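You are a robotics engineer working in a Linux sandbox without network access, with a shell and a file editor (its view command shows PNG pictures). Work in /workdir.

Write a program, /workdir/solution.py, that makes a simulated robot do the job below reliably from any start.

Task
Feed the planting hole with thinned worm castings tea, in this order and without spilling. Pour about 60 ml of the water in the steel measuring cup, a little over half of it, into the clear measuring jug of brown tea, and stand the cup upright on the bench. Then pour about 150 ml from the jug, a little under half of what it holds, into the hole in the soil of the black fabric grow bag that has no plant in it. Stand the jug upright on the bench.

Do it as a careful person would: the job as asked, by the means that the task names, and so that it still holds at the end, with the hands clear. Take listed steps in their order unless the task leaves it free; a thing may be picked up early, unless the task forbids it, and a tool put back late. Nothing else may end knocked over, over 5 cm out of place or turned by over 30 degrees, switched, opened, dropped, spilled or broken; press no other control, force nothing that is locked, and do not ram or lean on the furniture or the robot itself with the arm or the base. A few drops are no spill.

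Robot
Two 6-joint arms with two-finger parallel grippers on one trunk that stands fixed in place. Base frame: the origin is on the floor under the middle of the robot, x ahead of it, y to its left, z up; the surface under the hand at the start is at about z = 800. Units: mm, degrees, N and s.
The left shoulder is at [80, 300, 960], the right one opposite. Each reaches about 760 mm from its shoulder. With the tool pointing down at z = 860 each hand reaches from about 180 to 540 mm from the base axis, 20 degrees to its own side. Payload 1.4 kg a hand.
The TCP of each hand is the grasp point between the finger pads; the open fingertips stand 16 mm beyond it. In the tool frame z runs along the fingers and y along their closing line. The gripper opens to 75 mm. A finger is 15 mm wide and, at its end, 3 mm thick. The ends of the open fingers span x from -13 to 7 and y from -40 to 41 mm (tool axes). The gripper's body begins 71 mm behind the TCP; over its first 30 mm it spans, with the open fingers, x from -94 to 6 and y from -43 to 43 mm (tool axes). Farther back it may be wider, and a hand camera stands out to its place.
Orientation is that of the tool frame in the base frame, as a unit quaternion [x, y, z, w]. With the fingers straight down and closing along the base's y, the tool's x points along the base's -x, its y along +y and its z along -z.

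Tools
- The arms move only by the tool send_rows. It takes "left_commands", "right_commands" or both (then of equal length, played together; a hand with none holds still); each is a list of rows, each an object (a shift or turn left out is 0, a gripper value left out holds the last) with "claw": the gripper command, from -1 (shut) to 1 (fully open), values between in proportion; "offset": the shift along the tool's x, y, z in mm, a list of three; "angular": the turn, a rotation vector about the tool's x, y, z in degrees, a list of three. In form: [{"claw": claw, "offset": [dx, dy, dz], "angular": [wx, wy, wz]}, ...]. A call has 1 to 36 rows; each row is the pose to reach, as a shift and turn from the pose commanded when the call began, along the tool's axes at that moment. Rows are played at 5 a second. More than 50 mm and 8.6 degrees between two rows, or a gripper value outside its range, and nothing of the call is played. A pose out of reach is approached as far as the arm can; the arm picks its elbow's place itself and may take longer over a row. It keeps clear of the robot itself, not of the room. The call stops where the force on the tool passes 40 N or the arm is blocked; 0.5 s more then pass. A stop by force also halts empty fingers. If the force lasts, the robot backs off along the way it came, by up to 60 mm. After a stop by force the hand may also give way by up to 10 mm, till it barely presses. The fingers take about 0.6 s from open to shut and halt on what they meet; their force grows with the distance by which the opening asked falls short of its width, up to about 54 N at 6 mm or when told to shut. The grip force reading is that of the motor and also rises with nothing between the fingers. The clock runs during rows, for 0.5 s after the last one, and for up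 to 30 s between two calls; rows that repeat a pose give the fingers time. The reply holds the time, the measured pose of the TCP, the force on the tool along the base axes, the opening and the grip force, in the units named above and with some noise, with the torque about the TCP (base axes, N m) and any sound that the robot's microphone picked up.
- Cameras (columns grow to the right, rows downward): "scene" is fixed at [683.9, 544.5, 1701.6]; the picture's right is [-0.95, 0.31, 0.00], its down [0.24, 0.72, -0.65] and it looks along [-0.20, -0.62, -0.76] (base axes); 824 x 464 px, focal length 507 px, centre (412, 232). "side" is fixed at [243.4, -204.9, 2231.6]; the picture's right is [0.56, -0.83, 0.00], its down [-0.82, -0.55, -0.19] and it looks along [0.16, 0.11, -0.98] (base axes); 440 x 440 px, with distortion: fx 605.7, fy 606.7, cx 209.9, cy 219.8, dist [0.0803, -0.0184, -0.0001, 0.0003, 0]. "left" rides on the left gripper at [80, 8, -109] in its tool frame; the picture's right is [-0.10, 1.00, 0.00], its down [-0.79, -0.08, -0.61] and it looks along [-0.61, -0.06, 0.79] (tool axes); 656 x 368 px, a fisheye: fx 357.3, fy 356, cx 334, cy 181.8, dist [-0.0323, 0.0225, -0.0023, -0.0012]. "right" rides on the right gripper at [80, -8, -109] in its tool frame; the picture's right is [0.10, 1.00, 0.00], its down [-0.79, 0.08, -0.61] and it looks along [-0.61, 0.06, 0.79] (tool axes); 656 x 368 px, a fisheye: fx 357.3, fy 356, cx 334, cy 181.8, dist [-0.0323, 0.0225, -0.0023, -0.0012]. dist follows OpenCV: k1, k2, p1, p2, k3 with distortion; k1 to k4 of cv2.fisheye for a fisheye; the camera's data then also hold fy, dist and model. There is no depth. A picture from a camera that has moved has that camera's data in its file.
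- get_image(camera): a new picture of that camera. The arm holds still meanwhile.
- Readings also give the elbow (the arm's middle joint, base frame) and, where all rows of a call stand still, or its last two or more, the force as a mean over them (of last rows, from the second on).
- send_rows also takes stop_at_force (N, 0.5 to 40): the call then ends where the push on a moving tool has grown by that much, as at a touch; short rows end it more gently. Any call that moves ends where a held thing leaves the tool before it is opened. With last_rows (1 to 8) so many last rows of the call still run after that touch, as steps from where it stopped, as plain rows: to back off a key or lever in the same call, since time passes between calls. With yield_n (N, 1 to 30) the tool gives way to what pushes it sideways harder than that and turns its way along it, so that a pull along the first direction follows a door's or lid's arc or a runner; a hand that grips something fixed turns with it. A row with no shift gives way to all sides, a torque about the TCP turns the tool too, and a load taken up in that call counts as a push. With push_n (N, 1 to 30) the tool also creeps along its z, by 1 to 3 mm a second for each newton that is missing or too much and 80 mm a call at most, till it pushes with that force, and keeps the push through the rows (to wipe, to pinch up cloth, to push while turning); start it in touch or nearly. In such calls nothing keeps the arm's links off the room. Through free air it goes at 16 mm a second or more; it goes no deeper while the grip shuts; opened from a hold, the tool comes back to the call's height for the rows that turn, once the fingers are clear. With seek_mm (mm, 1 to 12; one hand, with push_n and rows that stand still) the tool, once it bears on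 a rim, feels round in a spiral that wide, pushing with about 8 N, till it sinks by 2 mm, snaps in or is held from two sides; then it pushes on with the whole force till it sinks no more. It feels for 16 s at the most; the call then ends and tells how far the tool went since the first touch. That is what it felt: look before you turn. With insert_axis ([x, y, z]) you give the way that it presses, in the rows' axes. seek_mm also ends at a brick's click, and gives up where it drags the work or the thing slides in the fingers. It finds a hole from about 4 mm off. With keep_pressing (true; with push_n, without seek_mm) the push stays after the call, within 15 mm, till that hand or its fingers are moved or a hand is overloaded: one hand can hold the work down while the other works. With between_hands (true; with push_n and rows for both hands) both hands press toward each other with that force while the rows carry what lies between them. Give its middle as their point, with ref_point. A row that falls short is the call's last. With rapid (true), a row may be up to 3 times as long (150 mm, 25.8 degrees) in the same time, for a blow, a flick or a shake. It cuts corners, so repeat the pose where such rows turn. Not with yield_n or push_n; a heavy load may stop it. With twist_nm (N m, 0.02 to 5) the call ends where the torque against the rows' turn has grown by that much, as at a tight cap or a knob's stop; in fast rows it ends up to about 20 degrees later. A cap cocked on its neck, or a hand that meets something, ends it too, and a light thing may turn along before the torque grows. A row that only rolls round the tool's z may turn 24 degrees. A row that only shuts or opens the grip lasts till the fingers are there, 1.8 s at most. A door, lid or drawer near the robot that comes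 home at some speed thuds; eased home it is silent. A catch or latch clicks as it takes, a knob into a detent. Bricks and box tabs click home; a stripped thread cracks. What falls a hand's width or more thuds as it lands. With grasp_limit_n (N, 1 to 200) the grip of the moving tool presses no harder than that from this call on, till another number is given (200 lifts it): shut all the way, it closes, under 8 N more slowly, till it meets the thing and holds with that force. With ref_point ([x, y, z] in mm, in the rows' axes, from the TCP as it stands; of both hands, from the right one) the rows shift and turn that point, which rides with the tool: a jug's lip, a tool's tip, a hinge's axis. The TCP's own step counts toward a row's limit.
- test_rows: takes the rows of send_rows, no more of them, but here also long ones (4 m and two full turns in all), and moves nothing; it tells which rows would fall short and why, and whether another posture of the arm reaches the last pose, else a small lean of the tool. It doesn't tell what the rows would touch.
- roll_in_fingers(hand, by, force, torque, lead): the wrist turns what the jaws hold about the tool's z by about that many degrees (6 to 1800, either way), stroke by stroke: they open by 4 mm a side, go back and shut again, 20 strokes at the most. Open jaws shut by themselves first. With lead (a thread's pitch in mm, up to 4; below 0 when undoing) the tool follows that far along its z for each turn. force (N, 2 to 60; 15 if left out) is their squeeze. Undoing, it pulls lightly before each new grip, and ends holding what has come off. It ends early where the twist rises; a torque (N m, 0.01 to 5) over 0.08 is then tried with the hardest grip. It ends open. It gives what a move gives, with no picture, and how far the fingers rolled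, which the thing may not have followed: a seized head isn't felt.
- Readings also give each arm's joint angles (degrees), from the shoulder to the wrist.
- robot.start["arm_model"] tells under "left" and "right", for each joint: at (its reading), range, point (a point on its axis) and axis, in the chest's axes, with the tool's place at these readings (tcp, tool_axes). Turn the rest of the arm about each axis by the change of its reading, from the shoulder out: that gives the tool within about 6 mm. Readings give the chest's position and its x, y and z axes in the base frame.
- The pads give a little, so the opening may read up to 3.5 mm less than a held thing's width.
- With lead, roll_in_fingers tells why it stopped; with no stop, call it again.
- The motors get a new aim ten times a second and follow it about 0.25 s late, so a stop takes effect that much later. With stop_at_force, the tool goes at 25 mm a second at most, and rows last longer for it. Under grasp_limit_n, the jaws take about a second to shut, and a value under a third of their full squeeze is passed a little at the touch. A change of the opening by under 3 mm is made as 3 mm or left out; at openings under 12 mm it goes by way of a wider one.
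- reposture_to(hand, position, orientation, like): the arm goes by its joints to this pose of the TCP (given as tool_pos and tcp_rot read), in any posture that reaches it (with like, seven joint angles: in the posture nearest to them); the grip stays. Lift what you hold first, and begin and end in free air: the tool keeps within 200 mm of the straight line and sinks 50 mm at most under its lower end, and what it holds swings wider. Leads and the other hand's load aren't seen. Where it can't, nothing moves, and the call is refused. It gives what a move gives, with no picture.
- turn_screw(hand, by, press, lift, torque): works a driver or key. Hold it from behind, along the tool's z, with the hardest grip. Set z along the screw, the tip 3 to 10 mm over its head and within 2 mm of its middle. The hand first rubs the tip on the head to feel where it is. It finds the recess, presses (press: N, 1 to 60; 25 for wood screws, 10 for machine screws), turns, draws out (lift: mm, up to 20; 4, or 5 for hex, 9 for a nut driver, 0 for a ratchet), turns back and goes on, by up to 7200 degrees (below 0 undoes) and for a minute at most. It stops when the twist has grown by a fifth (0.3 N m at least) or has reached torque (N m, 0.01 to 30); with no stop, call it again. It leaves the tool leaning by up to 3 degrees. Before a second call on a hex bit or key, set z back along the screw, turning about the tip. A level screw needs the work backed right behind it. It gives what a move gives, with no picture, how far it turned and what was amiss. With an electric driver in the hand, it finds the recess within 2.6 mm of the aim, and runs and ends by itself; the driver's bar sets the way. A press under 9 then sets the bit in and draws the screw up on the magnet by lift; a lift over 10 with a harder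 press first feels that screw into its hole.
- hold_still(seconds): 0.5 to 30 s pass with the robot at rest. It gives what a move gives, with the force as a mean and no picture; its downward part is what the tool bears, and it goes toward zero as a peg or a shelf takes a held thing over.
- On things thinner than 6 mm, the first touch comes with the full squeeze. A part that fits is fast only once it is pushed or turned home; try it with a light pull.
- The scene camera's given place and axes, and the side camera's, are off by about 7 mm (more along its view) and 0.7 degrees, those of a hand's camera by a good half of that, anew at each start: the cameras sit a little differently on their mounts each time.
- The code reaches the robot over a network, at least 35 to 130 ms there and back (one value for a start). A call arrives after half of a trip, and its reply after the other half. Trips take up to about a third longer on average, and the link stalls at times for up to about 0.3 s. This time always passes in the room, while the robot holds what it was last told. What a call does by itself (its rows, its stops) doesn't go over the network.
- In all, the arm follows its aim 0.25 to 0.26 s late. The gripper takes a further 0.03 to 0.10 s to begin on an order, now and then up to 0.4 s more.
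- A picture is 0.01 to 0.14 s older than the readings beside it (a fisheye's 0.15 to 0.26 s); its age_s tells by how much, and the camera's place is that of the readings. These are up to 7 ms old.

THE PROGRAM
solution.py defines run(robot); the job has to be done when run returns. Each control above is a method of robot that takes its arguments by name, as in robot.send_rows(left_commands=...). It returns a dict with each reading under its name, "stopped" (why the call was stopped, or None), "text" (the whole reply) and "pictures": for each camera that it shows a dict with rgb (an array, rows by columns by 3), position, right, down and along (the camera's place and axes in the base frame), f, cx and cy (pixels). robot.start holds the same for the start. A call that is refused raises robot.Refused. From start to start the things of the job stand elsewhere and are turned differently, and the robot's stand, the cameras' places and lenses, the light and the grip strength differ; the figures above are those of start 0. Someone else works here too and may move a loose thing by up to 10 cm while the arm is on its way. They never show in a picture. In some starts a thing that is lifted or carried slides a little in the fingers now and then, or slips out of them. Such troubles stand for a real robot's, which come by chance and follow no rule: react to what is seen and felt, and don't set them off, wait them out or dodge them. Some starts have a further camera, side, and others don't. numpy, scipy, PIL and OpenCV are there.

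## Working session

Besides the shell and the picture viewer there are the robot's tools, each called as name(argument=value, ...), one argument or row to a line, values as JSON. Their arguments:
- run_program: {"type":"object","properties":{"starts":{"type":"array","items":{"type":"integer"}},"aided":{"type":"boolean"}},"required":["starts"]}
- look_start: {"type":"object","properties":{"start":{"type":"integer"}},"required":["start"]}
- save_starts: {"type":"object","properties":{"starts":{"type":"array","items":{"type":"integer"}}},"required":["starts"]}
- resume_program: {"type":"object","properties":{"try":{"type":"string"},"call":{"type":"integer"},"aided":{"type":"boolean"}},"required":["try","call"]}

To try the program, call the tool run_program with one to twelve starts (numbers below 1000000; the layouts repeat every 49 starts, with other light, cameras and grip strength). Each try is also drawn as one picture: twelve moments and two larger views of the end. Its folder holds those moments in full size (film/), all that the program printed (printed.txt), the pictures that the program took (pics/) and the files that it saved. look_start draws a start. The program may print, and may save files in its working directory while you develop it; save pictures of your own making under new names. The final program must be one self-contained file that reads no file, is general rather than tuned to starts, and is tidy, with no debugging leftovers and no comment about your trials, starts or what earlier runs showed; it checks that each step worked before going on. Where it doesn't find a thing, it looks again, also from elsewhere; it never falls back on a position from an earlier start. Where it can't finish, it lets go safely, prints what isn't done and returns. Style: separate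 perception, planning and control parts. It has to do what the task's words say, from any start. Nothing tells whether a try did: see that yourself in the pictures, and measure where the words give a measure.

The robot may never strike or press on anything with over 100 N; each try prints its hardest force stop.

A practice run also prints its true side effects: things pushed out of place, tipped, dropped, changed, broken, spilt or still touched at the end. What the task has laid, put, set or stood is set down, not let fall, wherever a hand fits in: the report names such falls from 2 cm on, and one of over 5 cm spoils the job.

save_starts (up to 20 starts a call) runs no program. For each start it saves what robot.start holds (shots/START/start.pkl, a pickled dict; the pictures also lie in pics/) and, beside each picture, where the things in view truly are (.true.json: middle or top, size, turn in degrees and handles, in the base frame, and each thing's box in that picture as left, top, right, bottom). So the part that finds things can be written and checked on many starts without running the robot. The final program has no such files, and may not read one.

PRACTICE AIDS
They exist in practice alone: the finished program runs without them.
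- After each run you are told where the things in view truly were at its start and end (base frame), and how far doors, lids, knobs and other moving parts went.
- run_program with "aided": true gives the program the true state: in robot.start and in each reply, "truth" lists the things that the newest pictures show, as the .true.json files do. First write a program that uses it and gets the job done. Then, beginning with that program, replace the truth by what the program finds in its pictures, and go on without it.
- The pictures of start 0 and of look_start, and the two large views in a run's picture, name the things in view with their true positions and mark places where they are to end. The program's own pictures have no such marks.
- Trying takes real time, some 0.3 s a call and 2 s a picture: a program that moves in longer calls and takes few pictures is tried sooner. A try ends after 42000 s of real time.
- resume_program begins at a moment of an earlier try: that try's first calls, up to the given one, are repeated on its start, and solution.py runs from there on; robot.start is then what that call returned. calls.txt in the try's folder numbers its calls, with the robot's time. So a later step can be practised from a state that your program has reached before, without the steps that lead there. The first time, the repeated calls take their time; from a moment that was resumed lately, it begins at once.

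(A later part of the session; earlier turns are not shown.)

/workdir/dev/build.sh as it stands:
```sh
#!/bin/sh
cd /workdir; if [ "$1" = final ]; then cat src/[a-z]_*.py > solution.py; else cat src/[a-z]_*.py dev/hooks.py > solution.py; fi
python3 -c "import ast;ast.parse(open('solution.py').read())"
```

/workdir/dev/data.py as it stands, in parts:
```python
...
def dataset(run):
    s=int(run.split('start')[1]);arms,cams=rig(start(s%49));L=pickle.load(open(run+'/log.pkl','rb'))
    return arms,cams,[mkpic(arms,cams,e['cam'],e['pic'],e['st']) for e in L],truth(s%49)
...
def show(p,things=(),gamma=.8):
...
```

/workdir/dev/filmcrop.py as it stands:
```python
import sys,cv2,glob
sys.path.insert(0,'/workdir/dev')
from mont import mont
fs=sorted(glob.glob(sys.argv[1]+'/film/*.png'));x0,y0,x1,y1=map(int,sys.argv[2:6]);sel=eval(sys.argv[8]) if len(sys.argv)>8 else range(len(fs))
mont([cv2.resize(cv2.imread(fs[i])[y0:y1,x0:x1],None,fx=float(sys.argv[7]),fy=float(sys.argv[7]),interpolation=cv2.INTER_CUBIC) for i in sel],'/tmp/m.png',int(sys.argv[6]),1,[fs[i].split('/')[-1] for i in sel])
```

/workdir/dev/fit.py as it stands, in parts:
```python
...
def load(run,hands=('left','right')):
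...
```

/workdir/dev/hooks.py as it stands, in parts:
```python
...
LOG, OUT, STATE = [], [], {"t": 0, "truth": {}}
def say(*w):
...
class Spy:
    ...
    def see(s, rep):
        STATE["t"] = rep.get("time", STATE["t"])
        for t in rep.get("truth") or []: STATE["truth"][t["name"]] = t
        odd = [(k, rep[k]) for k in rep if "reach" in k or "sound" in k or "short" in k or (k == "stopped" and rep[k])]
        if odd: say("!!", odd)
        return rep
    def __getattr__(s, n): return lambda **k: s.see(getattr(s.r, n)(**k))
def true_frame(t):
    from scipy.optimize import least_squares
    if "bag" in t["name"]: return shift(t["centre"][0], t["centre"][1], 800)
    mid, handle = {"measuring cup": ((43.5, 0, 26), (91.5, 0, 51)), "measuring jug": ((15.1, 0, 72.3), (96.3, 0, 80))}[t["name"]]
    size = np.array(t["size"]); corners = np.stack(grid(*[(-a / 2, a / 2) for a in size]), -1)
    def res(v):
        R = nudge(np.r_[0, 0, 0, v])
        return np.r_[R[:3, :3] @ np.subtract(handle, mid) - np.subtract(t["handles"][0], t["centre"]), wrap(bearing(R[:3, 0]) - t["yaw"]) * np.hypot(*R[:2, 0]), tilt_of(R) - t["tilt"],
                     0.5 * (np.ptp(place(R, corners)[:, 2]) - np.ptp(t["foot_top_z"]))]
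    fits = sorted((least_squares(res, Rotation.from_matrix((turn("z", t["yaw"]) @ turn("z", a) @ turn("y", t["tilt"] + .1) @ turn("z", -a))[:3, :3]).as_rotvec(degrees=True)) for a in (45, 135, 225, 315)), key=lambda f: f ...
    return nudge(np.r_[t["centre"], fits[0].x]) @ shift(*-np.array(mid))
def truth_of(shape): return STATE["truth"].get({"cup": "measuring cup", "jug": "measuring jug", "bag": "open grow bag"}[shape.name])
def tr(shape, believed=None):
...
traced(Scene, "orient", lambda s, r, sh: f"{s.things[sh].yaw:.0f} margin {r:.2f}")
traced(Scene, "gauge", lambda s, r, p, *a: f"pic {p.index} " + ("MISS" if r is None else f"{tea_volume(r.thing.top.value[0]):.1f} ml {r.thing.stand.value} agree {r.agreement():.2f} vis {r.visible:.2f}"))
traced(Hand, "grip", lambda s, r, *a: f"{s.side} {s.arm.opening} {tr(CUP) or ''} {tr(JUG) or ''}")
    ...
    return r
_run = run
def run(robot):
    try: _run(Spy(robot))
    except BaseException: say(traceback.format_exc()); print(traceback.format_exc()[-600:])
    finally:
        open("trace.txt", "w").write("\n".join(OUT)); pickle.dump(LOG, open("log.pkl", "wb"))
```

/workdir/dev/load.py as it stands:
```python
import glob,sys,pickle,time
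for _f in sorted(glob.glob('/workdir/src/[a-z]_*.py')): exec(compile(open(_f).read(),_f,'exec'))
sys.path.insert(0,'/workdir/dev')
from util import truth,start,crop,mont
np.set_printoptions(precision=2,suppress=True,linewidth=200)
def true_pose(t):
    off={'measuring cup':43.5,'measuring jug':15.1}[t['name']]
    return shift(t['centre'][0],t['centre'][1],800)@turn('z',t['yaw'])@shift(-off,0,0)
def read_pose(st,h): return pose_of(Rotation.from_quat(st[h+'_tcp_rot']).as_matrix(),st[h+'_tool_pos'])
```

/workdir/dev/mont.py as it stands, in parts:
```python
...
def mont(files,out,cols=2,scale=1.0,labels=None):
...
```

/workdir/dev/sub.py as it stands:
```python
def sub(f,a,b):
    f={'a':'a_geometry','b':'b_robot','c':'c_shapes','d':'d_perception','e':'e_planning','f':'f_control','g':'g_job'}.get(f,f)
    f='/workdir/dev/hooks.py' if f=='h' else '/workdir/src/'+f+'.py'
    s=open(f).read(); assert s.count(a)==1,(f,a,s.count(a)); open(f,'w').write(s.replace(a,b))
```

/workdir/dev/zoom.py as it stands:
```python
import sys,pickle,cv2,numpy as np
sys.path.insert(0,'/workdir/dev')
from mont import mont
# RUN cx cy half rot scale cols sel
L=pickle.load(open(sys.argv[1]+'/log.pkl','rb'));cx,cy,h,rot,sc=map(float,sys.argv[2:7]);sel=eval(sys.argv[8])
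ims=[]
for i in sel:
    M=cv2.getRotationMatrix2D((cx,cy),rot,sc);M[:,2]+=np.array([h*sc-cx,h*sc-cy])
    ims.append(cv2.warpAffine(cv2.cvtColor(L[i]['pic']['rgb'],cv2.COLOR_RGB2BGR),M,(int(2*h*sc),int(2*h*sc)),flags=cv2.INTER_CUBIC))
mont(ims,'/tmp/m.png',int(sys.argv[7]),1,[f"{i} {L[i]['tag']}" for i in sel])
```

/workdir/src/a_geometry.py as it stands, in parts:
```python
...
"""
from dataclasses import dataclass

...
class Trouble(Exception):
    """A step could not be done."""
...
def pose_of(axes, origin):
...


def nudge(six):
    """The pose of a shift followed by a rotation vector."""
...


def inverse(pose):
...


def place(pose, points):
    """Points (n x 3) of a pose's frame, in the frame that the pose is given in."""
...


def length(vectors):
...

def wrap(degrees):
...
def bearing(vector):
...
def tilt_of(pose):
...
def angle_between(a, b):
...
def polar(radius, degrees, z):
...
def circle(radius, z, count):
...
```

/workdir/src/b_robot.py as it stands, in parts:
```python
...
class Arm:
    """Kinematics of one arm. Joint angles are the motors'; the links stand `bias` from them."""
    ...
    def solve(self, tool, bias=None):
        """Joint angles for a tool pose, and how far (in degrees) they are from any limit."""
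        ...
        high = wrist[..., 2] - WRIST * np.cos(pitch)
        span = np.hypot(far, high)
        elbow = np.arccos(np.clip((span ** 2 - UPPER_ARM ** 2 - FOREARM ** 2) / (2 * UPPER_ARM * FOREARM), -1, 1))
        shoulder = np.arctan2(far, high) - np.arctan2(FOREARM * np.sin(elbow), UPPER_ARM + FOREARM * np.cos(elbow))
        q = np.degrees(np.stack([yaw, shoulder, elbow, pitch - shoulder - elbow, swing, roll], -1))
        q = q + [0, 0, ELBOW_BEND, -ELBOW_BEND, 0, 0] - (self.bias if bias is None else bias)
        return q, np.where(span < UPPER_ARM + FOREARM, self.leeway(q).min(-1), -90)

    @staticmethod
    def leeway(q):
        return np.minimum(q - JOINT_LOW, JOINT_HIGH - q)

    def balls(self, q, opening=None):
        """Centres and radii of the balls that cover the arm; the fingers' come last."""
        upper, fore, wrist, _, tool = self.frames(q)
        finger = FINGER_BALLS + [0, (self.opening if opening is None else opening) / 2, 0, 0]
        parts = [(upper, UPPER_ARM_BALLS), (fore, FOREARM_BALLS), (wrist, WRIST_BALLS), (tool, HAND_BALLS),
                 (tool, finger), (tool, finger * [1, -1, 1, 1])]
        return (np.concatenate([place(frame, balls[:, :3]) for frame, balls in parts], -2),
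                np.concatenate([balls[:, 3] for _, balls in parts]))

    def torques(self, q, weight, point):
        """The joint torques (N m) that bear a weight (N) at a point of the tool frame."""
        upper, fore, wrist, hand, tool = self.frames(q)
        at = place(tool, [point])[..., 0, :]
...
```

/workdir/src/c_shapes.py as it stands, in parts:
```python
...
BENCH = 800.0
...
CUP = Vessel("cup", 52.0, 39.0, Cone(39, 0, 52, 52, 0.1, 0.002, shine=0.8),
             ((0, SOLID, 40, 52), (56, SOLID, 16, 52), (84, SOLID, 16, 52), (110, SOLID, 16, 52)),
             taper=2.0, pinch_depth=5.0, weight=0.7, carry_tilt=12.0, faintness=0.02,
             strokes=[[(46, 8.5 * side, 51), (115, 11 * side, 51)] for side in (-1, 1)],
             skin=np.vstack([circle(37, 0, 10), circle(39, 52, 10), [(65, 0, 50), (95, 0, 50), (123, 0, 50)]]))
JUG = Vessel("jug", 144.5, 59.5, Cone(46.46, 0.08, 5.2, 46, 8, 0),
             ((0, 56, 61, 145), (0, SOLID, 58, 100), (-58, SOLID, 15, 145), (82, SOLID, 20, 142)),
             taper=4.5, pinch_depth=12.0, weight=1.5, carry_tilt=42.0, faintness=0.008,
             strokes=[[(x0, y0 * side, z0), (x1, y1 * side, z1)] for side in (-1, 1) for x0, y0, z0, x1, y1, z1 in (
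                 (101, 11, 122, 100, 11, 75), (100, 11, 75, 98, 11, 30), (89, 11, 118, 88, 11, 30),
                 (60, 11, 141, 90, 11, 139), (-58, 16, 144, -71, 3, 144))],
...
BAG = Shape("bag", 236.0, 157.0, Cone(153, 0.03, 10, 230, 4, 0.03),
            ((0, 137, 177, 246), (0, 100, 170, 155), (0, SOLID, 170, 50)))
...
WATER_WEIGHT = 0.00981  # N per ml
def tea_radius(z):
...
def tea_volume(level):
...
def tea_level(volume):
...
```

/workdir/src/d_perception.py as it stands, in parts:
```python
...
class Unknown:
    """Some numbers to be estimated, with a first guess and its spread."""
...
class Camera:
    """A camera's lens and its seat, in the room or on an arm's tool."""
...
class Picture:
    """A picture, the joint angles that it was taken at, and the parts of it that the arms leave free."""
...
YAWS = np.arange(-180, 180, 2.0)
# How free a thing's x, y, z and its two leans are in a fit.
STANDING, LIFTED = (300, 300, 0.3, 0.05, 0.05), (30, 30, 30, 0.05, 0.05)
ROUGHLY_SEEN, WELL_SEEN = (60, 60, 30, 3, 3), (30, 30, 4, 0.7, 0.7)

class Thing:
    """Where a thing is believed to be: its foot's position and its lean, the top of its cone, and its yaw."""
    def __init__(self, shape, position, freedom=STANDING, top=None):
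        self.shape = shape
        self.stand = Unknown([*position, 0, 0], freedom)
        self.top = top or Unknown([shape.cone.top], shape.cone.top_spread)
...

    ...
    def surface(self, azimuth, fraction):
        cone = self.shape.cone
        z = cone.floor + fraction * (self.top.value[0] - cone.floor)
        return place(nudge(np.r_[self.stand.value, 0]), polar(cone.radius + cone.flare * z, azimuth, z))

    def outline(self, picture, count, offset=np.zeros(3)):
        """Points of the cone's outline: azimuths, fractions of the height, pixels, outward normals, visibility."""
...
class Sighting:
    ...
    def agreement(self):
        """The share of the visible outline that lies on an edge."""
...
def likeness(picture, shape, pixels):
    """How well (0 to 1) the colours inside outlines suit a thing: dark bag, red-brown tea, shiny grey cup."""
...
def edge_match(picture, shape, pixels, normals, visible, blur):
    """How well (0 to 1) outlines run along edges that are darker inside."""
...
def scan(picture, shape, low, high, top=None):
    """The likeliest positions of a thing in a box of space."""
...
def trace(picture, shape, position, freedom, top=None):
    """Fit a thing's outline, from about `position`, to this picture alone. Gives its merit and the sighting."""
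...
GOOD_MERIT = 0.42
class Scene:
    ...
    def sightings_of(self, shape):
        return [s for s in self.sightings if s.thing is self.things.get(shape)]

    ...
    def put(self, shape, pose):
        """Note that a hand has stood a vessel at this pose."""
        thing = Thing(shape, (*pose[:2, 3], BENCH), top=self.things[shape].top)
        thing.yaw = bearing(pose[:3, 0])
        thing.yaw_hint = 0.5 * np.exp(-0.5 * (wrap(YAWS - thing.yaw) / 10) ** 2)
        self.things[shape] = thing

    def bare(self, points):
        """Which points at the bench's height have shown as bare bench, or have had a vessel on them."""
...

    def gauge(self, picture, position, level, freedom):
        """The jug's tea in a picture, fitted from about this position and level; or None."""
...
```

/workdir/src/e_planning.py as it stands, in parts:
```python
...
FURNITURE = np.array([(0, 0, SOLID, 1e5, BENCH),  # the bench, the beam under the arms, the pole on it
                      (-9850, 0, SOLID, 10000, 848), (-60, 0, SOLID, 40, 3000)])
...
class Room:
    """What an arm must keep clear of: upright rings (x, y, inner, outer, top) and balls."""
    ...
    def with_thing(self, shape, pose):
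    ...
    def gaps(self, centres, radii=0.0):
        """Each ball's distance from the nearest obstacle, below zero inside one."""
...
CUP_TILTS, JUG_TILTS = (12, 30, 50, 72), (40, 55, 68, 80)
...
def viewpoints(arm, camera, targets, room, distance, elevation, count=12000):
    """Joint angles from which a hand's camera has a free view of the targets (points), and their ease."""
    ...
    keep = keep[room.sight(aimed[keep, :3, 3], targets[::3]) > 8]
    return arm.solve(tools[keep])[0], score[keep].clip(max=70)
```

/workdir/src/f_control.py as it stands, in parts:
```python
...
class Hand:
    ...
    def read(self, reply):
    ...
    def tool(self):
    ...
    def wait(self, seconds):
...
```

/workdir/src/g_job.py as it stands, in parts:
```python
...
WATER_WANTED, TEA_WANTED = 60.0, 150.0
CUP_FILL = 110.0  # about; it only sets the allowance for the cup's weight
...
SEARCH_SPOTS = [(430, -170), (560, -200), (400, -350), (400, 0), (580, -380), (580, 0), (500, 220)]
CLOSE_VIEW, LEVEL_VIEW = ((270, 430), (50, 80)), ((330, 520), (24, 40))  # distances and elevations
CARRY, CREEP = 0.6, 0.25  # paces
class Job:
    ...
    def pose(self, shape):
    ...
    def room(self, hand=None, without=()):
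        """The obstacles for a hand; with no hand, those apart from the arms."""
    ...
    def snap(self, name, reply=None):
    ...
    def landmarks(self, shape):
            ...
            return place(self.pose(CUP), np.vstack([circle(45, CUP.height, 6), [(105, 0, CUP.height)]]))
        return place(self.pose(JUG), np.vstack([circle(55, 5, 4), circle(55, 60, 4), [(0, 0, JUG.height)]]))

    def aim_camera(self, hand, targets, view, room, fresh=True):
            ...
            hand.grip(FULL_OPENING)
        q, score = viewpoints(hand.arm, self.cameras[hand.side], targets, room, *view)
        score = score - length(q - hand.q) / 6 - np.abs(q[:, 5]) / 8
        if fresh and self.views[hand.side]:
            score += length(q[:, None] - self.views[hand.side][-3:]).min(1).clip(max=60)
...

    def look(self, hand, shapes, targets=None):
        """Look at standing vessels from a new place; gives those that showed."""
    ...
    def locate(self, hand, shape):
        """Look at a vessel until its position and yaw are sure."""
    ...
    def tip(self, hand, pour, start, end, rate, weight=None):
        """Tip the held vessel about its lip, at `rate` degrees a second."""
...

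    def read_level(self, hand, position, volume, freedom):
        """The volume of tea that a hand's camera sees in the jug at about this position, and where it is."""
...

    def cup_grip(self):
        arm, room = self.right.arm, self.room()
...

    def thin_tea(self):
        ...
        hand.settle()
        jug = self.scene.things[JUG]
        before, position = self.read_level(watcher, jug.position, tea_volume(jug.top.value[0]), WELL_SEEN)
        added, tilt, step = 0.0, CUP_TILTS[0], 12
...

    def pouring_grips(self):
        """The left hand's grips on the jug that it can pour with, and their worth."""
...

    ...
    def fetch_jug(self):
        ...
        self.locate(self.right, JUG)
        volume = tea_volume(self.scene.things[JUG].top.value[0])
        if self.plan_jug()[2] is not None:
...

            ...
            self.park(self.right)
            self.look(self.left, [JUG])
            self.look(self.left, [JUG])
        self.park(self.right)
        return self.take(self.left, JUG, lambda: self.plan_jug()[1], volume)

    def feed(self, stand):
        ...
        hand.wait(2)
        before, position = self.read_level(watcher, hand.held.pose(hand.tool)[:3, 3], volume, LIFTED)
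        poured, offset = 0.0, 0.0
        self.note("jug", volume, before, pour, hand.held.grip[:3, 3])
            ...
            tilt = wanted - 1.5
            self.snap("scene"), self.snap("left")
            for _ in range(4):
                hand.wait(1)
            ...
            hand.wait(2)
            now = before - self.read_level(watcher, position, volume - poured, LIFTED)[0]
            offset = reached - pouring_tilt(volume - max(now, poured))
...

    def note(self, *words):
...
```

View /tmp/m.png

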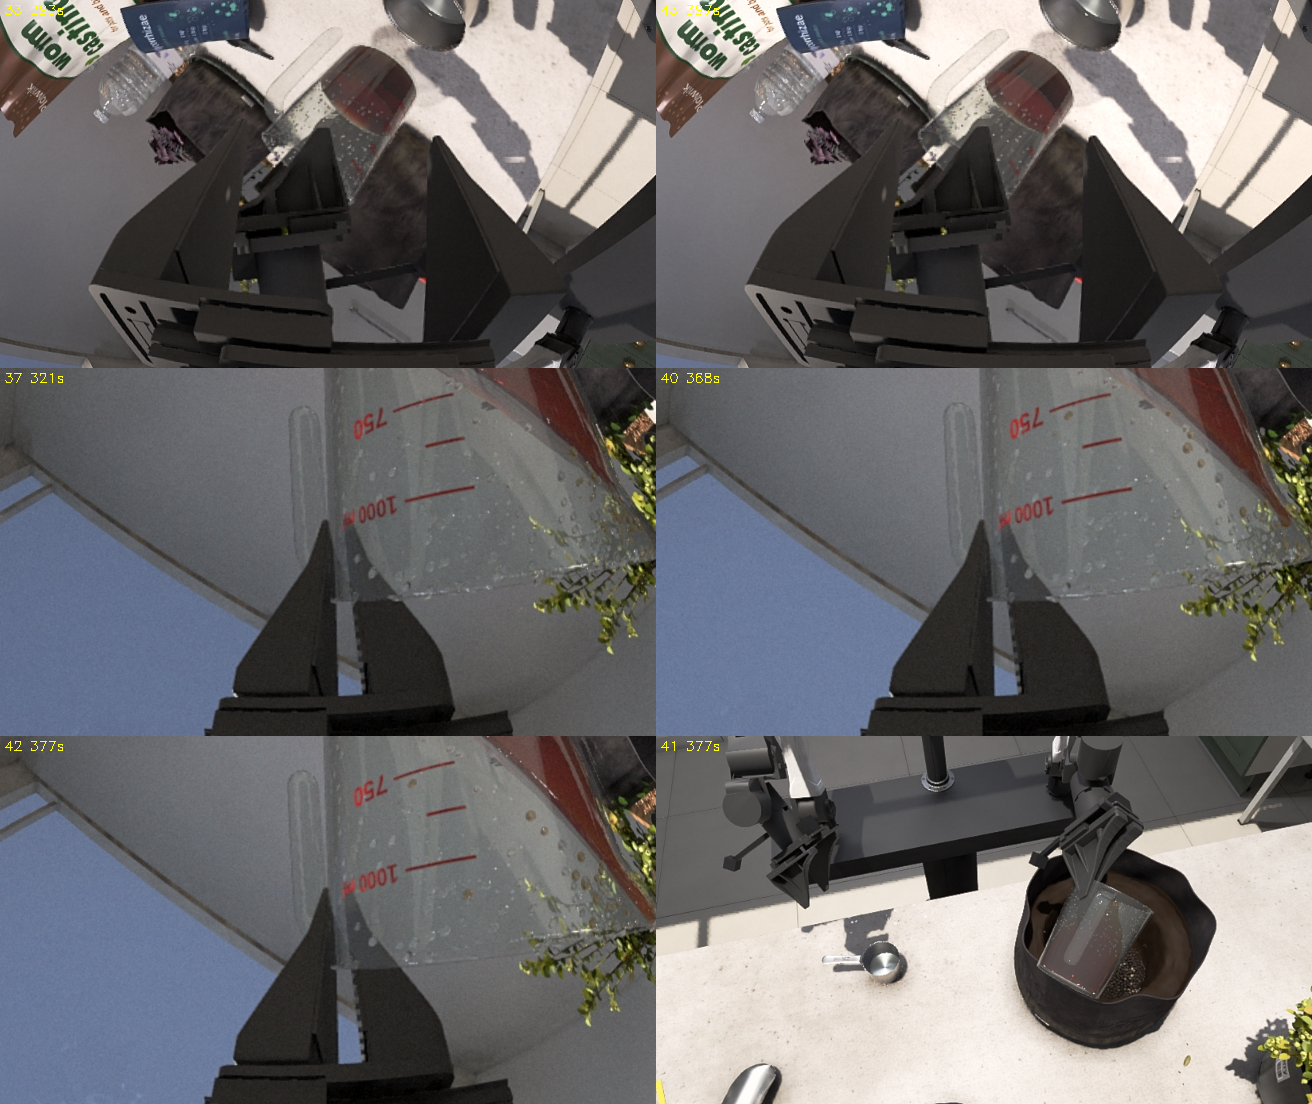

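```bash
cd /workdir; cat >> dev/data.py <<'E'
_s=open('/workdir/dev/hooks.py').read()
exec(_s[_s.index('def true_frame'):_s.index('def truth_of')])
NAMES={CUP:'measuring cup',JUG:'measuring jug',BAG:'open grow bag'}
def logged(run):
    """Pictures of a hooked run, each with the camera pose believed at the time; .e is the log entry."""
    L=pickle.load(open(run+'/log.pkl','rb'));arms={h:Arm(h) for h in ('left','right')};cams={};out=[]
    for i,e in enumerate(L):
        n=e['cam']
        if n not in cams: cams[n]=Camera(n,e['pic'],arms.get(n),arms[n].tool(e['q'][n]) if n in arms else np.eye(4))
        B=[arms[h].balls(e['q'][h],e['opening'][h]) for h in arms]
        p=Picture(cams[n],e['pic']['rgb'],e['q'].get(n),np.vstack([b[0] for b in B]),np.concatenate([b[1] for b in B]))
        p.pose=(lambda P:(lambda:P))(e['pose']);p.e=e;p.index=i;out.append(p)
    return out
def tpose(p,shape): return true_frame(p.e['truth'][NAMES[shape]])
E
python3 - <<'E'
exec(open('/workdir/dev/data.py').read())
P=logged('runs/012_start20');ims=[]
for i in (9,23,24,33,38,43):
    p=P[i];T=tpose(p,JUG)
    for lv in ((46,53) if i<43 else (40,46,53)):
        m,s=trace(p,JUG,T[:3,3],(30,30,30,2,2),Unknown([lv],8))
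        _,_,px,n,v=s.thing.outline(p,72)
        print(i,lv,'merit %.2f edge %.2f agree %.2f like %.2f'%(m,edge_match(p,JUG,px,n,v,.6),s.agreement(),likeness(p,JUG,px)),s.thing.stand.value,T[:3,3],'%.1f ml'%tea_volume(s.thing.top.value[0]))
    c=px.mean(0).astype(int);im=show(p,[s.thing]);im=cv2.copyMakeBorder(im,80,80,80,80,0);ims.append(cv2.resize(im[c[1]:c[1]+160,c[0]:c[0]+160],None,fx=2.7,fy=2.7,interpolation=cv2.INTER_CUBIC))
mont(ims,'/tmp/m.png',3,1)
E
```

```text
9 46 merit 0.77 edge 0.89 agree 0.87 like 1.00 [ 584.51 -170.37  797.78    1.13    0.79] [ 587.41 -174.23  799.68] 296.8 ml
9 53 merit 0.27 edge 0.51 agree 0.52 like 1.00 [ 585.61 -171.23  798.4    -0.06   -0.61] [ 587.41 -174.23  799.68] 356.7 ml
23 46 merit 0.90 edge 0.92 agree 0.98 like 1.00 [ 575.52 -163.    803.81    0.76    0.8 ] [ 587.41 -174.23  799.68] 358.0 ml
23 53 merit 0.90 edge 0.92 agree 0.98 like 1.00 [ 575.83 -163.26  803.37    0.9     0.95] [ 587.41 -174.23  799.68] 360.8 ml
24 46 merit 0.75 edge 0.87 agree 0.86 like 1.00 [ 584.77 -171.2   797.3     0.99    1.13] [ 587.41 -174.23  799.68] 361.3 ml
24 53 merit 0.76 edge 0.88 agree 0.87 like 1.00 [ 585.49 -171.83  796.55    1.1     1.28] [ 587.41 -174.23  799.68] 364.8 ml
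33 46 merit 0.61 edge 0.84 agree 0.73 like 1.00 [ 500.35 -101.7   847.94   -1.74    0.55] [ 500.22 -100.25  846.27] 336.7 ml
33 53 merit 0.59 edge 0.78 agree 0.76 like 1.00 [ 500.64 -101.91  848.17   -1.81   -0.12] [ 500.22 -100.25  846.27] 343.2 ml
38 46 merit 0.58 edge 0.78 agree 0.75 like 1.00 [492.69 -99.56 846.11   0.36   2.08] [492.11 -96.32 842.85] 317.1 ml
38 53 merit 0.60 edge 0.80 agree 0.75 like 1.00 [495.19 -99.85 844.29  -2.73  -0.01] [492.11 -96.32 842.85] 347.2 ml
43 40 merit 0.59 edge 0.83 agree 0.70 like 1.00 [499.87 -93.04 846.46  -1.54   0.32] [496.31 -90.08 847.65] 272.4 ml
43 46 merit 0.51 edge 0.72 agree 0.70 like 1.00 [499.56 -92.09 847.44   0.63   0.29] [496.31 -90.08 847.65] 269.6 ml
43 53 merit 0.36 edge 0.57 agree 0.63 like 1.00 [498.88 -91.92 848.26   1.96   0.78] [496.31 -90.08 847.65] 353.4 ml
```

View /tmp/m.png

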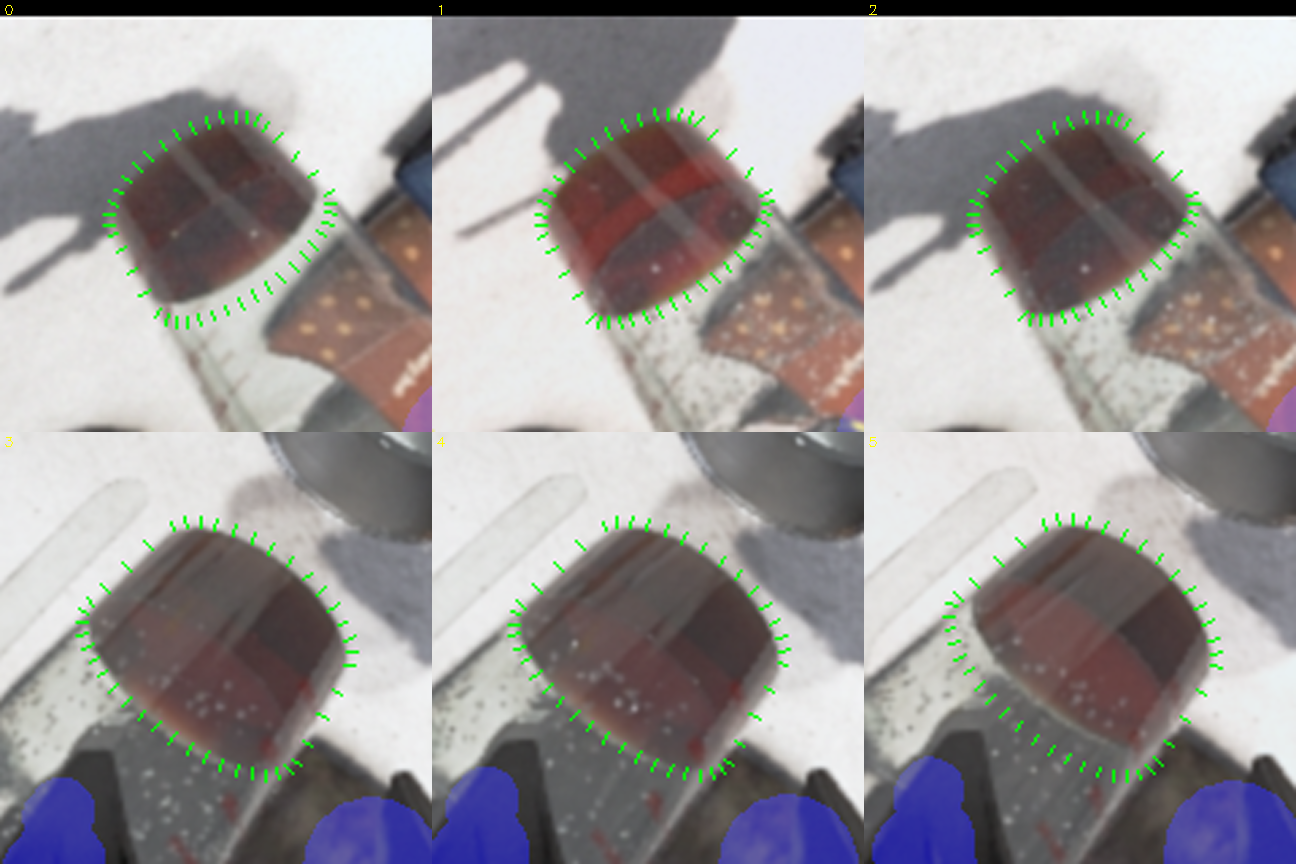

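```bash
cd /workdir
python3 - <<'E'
exec(open('/workdir/dev/sub.py').read())
sub('a','from dataclasses import dataclass','from copy import copy\nfrom dataclasses import dataclass')
sub('d','''        self.stand = Unknown([*position, 0, 0], freedom)''','''        self.stand = Unknown([*position, 0, 0][:5], freedom)''')
sub('d','''        z = cone.floor + fraction * (self.top.value[0] - cone.floor)
        return place(nudge(np.r_[self.stand.value, 0]), polar(cone.radius + cone.flare * z, azimuth, z))
''','''        pose, top = nudge(np.r_[self.stand.value, 0]), self.top.value[0]
        if self.shape is JUG:  # the tea stays level
            top = top - polar(tea_radius(top), azimuth, 0) @ pose[2, :3]
        z = cone.floor + fraction * (top - cone.floor)
        return place(pose, polar(cone.radius + cone.flare * z, azimuth, z))
''')
sub('d','''STANDING, LIFTED = (300, 300, 0.3, 0.05, 0.05), (30, 30, 30, 0.05, 0.05)''','''STANDING, LIFTED = (300, 300, 0.3, 0.05, 0.05), (30, 30, 30, 0.05, 0.05)
PUT, UNMOVED = (6, 6, 0.3, 0.05, 0.05), (0.02, 0.02, 0.02, 0.01, 0.01)''')
sub('d','''        return [s for s in self.sightings if s.thing is self.things.get(shape)]''','''        return [s for s in self.sightings if s.thing.stand is self.things[shape].stand]''')
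sub('d','''        thing = Thing(shape, (*pose[:2, 3], BENCH), top=self.things[shape].top)
        thing.yaw = bearing(pose[:3, 0])
        thing.yaw_hint = 0.5 * np.exp(-0.5 * (wrap(YAWS - thing.yaw) / 10) ** 2)
        self.things[shape] = thing
''','''        thing = Thing(shape, (*pose[:2, 3], BENCH), PUT, self.things[shape].top)
        thing.yaw = bearing(pose[:3, 0])
        thing.yaw_hint = 3 * np.exp(-0.5 * (wrap(YAWS - thing.yaw) / 8) ** 2)
        self.things[shape] = thing

    @property
    def tea(self):
        return tea_volume(self.things[JUG].top.value[0])

    def refill(self, volume):
        """Note that the jug now holds this much."""
        self.things[JUG] = copy(self.things[JUG])
        self.things[JUG].top = Unknown([tea_level(volume)], 1)
''')
s=open('/workdir/src/d_perception.py').read()
s=s[:s.index('    def gauge(')]+'''    @staticmethod
    def gauge(picture, stand, least, most, freedom):
        """The jug's tea in a picture, from about this stand and between these volumes: merit and fitted thing."""
        traced = []
        for level in np.arange(tea_level(least), tea_level(most) + 4, 4):
            top = Unknown([level], JUG.cone.top_spread)
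            starts = [stand] + ([] if freedom is UNMOVED else scan(picture, JUG, stand - [40, 40, 0], stand + [40, 40, 0], top)[:1])
            traced += [trace(picture, JUG, start, freedom, top) for start in starts]
        merit, sighting = max(traced, key=lambda pair: pair[0])
        return merit, sighting.thing


'''
open('/workdir/src/d_perception.py','w').write(s)
sub('e','''    return arm.solve(tools[keep])[0], score[keep].clip(max=70)
''','''    return arm.solve(tools[keep])[0], aimed[keep, :3, 3], score[keep].clip(max=70)


def backdrop(eyes, targets, room, bare):
    """For each eye, the share of the targets that it sees against bare bench."""
    rays = targets - eyes[:, None]
    behind = targets + rays * ((BENCH - targets[:, 2]) / rays[..., 2])[..., None]
    lines = targets + np.linspace(0, 1, 8)[:, None, None, None] * (behind - targets)
    return ((room.gaps(lines).min(0) > 0) & bare(behind)).mean(-1)
''')
sub('g','''        q, score = viewpoints(hand.arm, self.cameras[hand.side], targets, room, *view)
        score = score - length(q - hand.q) / 6 - np.abs(q[:, 5]) / 8
''','''        q, eyes, score = viewpoints(hand.arm, self.cameras[hand.side], targets, room, *view)
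        score = score - length(q - hand.q) / 6 - np.abs(q[:, 5]) / 8
        if view is LEVEL_VIEW and len(q):
            dark = Room(FURNITURE[1:]).with_thing(BAG, self.pose(BAG))
            dark = dark if self.right.held else dark.with_thing(CUP, self.pose(CUP))
            score += 200 * backdrop(eyes, targets, dark, self.scene.bare)
''')
sub('g','np.vstack([circle(55, 5, 4), circle(55, 60, 4), [(0, 0, JUG.height)]])','np.vstack([circle(55, 5, 4), circle(60, 65, 8), [(0, 0, JUG.height)]])')
sub('g','((330, 520), (24, 40))','((300, 520), (24, 45))')
s=open('/workdir/src/g_job.py').read()
a=s.index('    def read_level(');b=s.index('    def cup_grip(')
s=s[:a]+'''    def read_level(self, hand, stand, least, most, freedom):
        """The volume of tea that a hand's camera sees in the jug at about this stand, and where it is."""
        for _ in range(3):
            merit, tea = self.scene.gauge(self.snap(hand.side), stand, least, most, freedom)
            if merit > GOOD_MERIT:
                return tea_volume(tea.top.value[0]), tea.stand.value
            hand.wait(2)
        raise Trouble("the tea's level could not be read")

'''+s[b:]
a=s.index('        jug = self.scene.things[JUG]\n        before');b=s.index('    def pouring_grips')
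s=s[:a]+'''        tea = self.scene.tea
        before, stand = self.read_level(watcher, self.pose(JUG)[:3, 3], tea - 15, tea + 15, WELL_SEEN)
        added, tilt, step = 0.0, CUP_TILTS[0], 16
        while added < WATER_WANTED - 3 and tilt < CUP_TILTS[-1]:
            self.tip(hand, pour, tilt, tilt + step, 4, CUP.weight + WATER_WEIGHT * (CUP_FILL - added))
            tilt += step
            hand.wait(2)
            added = self.read_level(watcher, stand, before + added, before + added + 30, UNMOVED)[0] - before
            self.note("cup", tilt, tilt_of(hand.held.pose(hand.tool)), added)
            step = np.clip((WATER_WANTED - added) / 3.5, 1, 6)
        self.tip(hand, pour, tilt, CUP_TILTS[0], 10)
        hand.wait(1)
        added = self.read_level(watcher, stand, before + added - 15, before + added + 15, UNMOVED)[0] - before
        self.scene.refill(tea + added)
        return added

'''+s[b:]
s=s.replace('volume = tea_volume(self.scene.things[JUG].top.value[0])','volume = self.scene.tea')
s=s.replace('''        before, position = self.read_level(watcher, hand.held.pose(hand.tool)[:3, 3], volume, LIFTED)
        poured, offset = 0.0, 0.0''','''        position = hand.held.pose(hand.tool)[:3, 3]
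        before = self.read_level(watcher, position, volume - 30, volume + 30, LIFTED)[0]
        poured, offset = 0.0, 6.0''')
s=s.replace('self.read_level(watcher, position, volume - poured, LIFTED)[0]','self.read_level(watcher, position, before - aim - 70, before - poured, LIFTED)[0]')
s=s.replace('''            self.snap("scene"), self.snap("left")\n''','')
s=s.replace('''            self.look(self.left, [JUG])
            self.look(self.left, [JUG])
''','''            self.locate(self.left, JUG)
''')
open('/workdir/src/g_job.py','w').write(s)
sub('h','''("MISS" if r is None else f"{tea_volume(r.thing.top.value[0]):.1f} ml {r.thing.stand.value} agree {r.agreement():.2f} vis {r.visible:.2f}")''','''f"merit {r[0]:.2f} {tea_volume(r[1].top.value[0]):.1f} ml {r[1].stand.value}"''')
sub('d','''    @staticmethod
    def gauge(picture,''','''    def gauge(self, picture,''')
# log every change of the true places, and the opening, after each call
sub('h','''        for t in rep.get("truth") or []: STATE["truth"][t["name"]] = t
''','''        for t in rep.get("truth") or []:
            old = STATE["truth"].get(t["name"]); STATE["truth"][t["name"]] = t
            job = STATE.get("job"); held = {h.held.shape.name: h for h in job.hands.values() if h.held} if job else {}
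            name = t["name"].split()[-1]
            if old and name not in held and (length(np.subtract(old["centre"], t["centre"])) > 6 or abs(wrap(old.get("yaw", 0) - t.get("yaw", 0))) > 6):
                say("** MOVED", t["name"], old["centre"], old.get("yaw"), "->", t["centre"], t.get("yaw"), "tilt", t.get("tilt"), "tcp", rep.get("left_tool_pos"), rep.get("right_tool_pos"))
            if name in held and "left_tcp_rot" in rep and t["name"].startswith("measuring"):
                h = held[name]; rd = pose_of(Rotation.from_quat(rep[f"{h.side}_tcp_rot"]).as_matrix(), rep[f"{h.side}_tool_pos"])
                rel = inverse(true_frame(t)) @ h.arm.tool(h.arm.solve(rd, bias=0)[0]); last = STATE.get("rel")
                if last and last[0] is h.held and (length(rel[:3, 3] - last[1][:3, 3]) > 7 or angle_between(rel, last[1]) > 5):
                    say("** SLID", name, rel[:3, 3] - last[1][:3, 3], Rotation.from_matrix(last[1][:3, :3].T @ rel[:3, :3]).as_rotvec(degrees=True), "opening", rep[f"{h.side}_opening"])
                STATE["rel"] = (h.held, rel)
''')
sub('h','''_run = run''','''_do = Job.do
def do(self): STATE["job"] = self; return _do(self)
Job.do = do
_run = run''')
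sub('h','print(traceback.format_exc()[-600:])','print(traceback.format_exc().splitlines()[-1])')
sub('h','''        open("trace.txt"''','''        print(*[l[:150] for l in OUT if "**" in l or "!!" in l][:6], sep="\\n")
        open("trace.txt"''')
E
sh dev/build.sh
```

```text
(no output)
```

run_program(
  starts=[0,1,2,3,4,5],
  aided=true,
)

```text
start 0: the program ran to its end; ended at 3 s after 1 calls; force stops 0; side effects: none; picture: runs/013_start0/film.png
truly, at the start (base frame, mm): measuring cup middle [426.0, -239.0, 826.0], turned 121.0 degrees; measuring jug middle [655.0, -226.0, 872.0], turned -83.0 degrees; potting bench top [860.0, -90.0, 800.0], turned -90.0 degrees; open grow bag middle [600.0, 171.0, 877.0], turned -90.0 degrees; grow bag rim middle [600.0, 170.0, 993.0]; potting scoop middle [735.0, -570.0, 821.0], turned -28.0 degrees
truly, at the end (base frame, mm): measuring cup middle [426.0, -239.0, 826.0], turned 121.0 degrees; measuring jug middle [655.0, -226.0, 872.0], turned -83.0 degrees; potting bench top [860.0, -90.0, 800.0], turned -90.0 degrees; open grow bag middle [600.0, 171.0, 877.0], turned -90.0 degrees; grow bag rim middle [600.0, 170.0, 993.0]
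KeyError: 'centre'
   3.3 Traceback (most recent call last):
  File "solution.py", line 1562, in run
    try: _run(Spy(robot))
         ~~~~^^^^^^^^^^^^
  File "solution

start 1: the program ran to its end; ended at 3 s after 1 calls; force stops 0; side effects: none; picture: runs/013_start1/film.png
truly, at the start (base frame, mm): measuring cup middle [322.0, -68.0, 826.0], turned 73.0 degrees; measuring jug middle [517.0, -213.0, 872.0], turned 60.0 degrees; potting bench top [760.0, -40.0, 800.0], turned -90.0 degrees; open grow bag middle [500.0, 221.0, 877.0], turned -90.0 degrees; grow bag rim middle [500.0, 220.0, 993.0]; potting scoop middle [635.0, -520.0, 821.0], turned -28.0 degrees
truly, at the end (base frame, mm): measuring cup middle [322.0, -68.0, 826.0], turned 73.0 degrees; measuring jug middle [517.0, -213.0, 872.0], turned 60.0 degrees; potting bench top [760.0, -40.0, 800.0], turned -90.0 degrees; open grow bag middle [500.0, 221.0, 877.0], turned -90.0 degrees; grow bag rim middle [500.0, 220.0, 993.0]; potting scoop middle [635.0, -520.0, 821.0], turned -28.0 degrees
KeyError: 'centre'
   3.4 Traceback (most recent call last):
  File "solution.py", line 1562, in run
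    try: _run(Spy(robot))
         ~~~~^^^^^^^^^^^^
  File "solution

start 2: the program ran to its end; ended at 3 s after 1 calls; force stops 0; side effects: none; picture: runs/013_start2/film.png
truly, at the start (base frame, mm): measuring cup middle [413.0, -133.0, 826.0], turned -25.0 degrees; measuring jug middle [586.0, -215.0, 872.0], turned 96.0 degrees; potting bench top [860.0, -90.0, 800.0], turned -90.0 degrees; open grow bag middle [600.0, 171.0, 877.0], turned -90.0 degrees; grow bag rim middle [600.0, 170.0, 993.0]; potting scoop middle [735.0, -570.0, 821.0], turned -28.0 degrees
truly, at the end (base frame, mm): measuring cup middle [413.0, -133.0, 826.0], turned -25.0 degrees; measuring jug middle [586.0, -215.0, 872.0], turned 96.0 degrees; potting bench top [860.0, -90.0, 800.0], turned -90.0 degrees; open grow bag middle [600.0, 171.0, 877.0], turned -90.0 degrees; grow bag rim middle [600.0, 170.0, 993.0]
KeyError: 'centre'
   3.4 Traceback (most recent call last):
  File "solution.py", line 1562, in run
    try: _run(Spy(robot))
         ~~~~^^^^^^^^^^^^
  File "solution

start 3: the program ran to its end; ended at 4 s after 1 calls; force stops 0; side effects: none; picture: runs/013_start3/film.png
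truly, at the start (base frame, mm): measuring cup middle [370.0, -102.0, 826.0], turned 159.0 degrees; measuring jug middle [575.0, -48.0, 872.0], turned -163.0 degrees; potting bench top [810.0, -40.0, 800.0], turned -90.0 degrees; open grow bag middle [550.0, 221.0, 877.0], turned -90.0 degrees; grow bag rim middle [550.0, 220.0, 993.0]; potting scoop middle [685.0, -520.0, 821.0], turned -28.0 degrees; plant label middle [620.0, -665.0, 801.0], turned -75.0 degrees; mycorrhizae pouch middle [809.0, -122.0, 854.0], turned -121.0 degrees
truly, at the end (base frame, mm): measuring cup middle [370.0, -102.0, 826.0], turned 159.0 degrees; measuring jug middle [575.0, -48.0, 872.0], turned -163.0 degrees; potting bench top [810.0, -40.0, 800.0], turned -90.0 degrees; open grow bag middle [550.0, 221.0, 877.0], turned -90.0 degrees; grow bag rim middle [550.0, 220.0, 993.0]; potting scoop middle [685.0, -520.0, 821.0], turned -28.0 degrees
KeyError: 'centre'
   3.5 Traceback (most recent call last):
  File "solution.py", line 1562, in run
    try: _run(Spy(robot))
         ~~~~^^^^^^^^^^^^
  File "solution

start 4: the program ran to its end; ended at 3 s after 1 calls; force stops 0; side effects: none; picture: runs/013_start4/film.png
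truly, at the start (base frame, mm): measuring cup middle [325.0, -236.0, 826.0], turned -89.0 degrees; measuring jug middle [506.0, -215.0, 872.0], turned 122.0 degrees; potting bench top [760.0, -90.0, 800.0], turned -90.0 degrees; open grow bag middle [500.0, 170.0, 877.0], turned -90.0 degrees; grow bag rim middle [500.0, 170.0, 993.0]; potting scoop middle [635.0, -570.0, 821.0], turned -28.0 degrees
truly, at the end (base frame, mm): measuring cup middle [325.0, -236.0, 826.0], turned -89.0 degrees; measuring jug middle [506.0, -215.0, 872.0], turned 122.0 degrees; potting bench top [760.0, -90.0, 800.0], turned -90.0 degrees; open grow bag middle [500.0, 170.0, 877.0], turned -90.0 degrees; grow bag rim middle [500.0, 170.0, 993.0]
KeyError: 'centre'
   3.3 Traceback (most recent call last):
  File "solution.py", line 1562, in run
    try: _run(Spy(robot))
         ~~~~^^^^^^^^^^^^
  File "solution

start 5: the program ran to its end; ended at 3 s after 1 calls; force stops 0; side effects: none; picture: runs/013_start5/film.png
truly, at the start (base frame, mm): measuring cup middle [279.0, -125.0, 826.0], turned -110.0 degrees; measuring jug middle [519.0, -157.0, 872.0], turned -98.0 degrees; potting bench top [760.0, -40.0, 800.0], turned -90.0 degrees; open grow bag middle [500.0, 221.0, 877.0], turned -90.0 degrees; potting scoop middle [635.0, -520.0, 821.0], turned -28.0 degrees; grow bag rim middle [500.0, 220.0, 993.0]; mycorrhizae pouch middle [759.0, -122.0, 854.0], turned -121.0 degrees; plant label middle [570.0, -665.0, 801.0], turned -75.0 degrees; pouch top middle [819.0, -157.0, 927.0]
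truly, at the end (base frame, mm): measuring cup middle [279.0, -125.0, 826.0], turned -110.0 degrees; measuring jug middle [519.0, -157.0, 872.0], turned -98.0 degrees; potting bench top [760.0, -40.0, 800.0], turned -90.0 degrees; open grow bag middle [500.0, 221.0, 877.0], turned -90.0 degrees; grow bag rim middle [500.0, 220.0, 993.0]; potting scoop middle [635.0, -520.0, 821.0], turned -28.0 degrees; mycorrhizae pouch middle [759.0, -122.0, 854.0], turned -121.0 degrees
KeyError: 'centre'
   3.4 Traceback (most recent call last):
  File "solution.py", line 1562, in run
    try: _run(Spy(robot))
         ~~~~^^^^^^^^^^^^
  File "solution
```

```bash
cd /workdir; python3 - <<'E'
exec(open('/workdir/dev/sub.py').read())
sub('h','if old and name not in held and (','if old and "centre" in t and name not in held and (')
E
sh dev/build.sh; rm -rf runs/013_*
```

```text
(no output)
```

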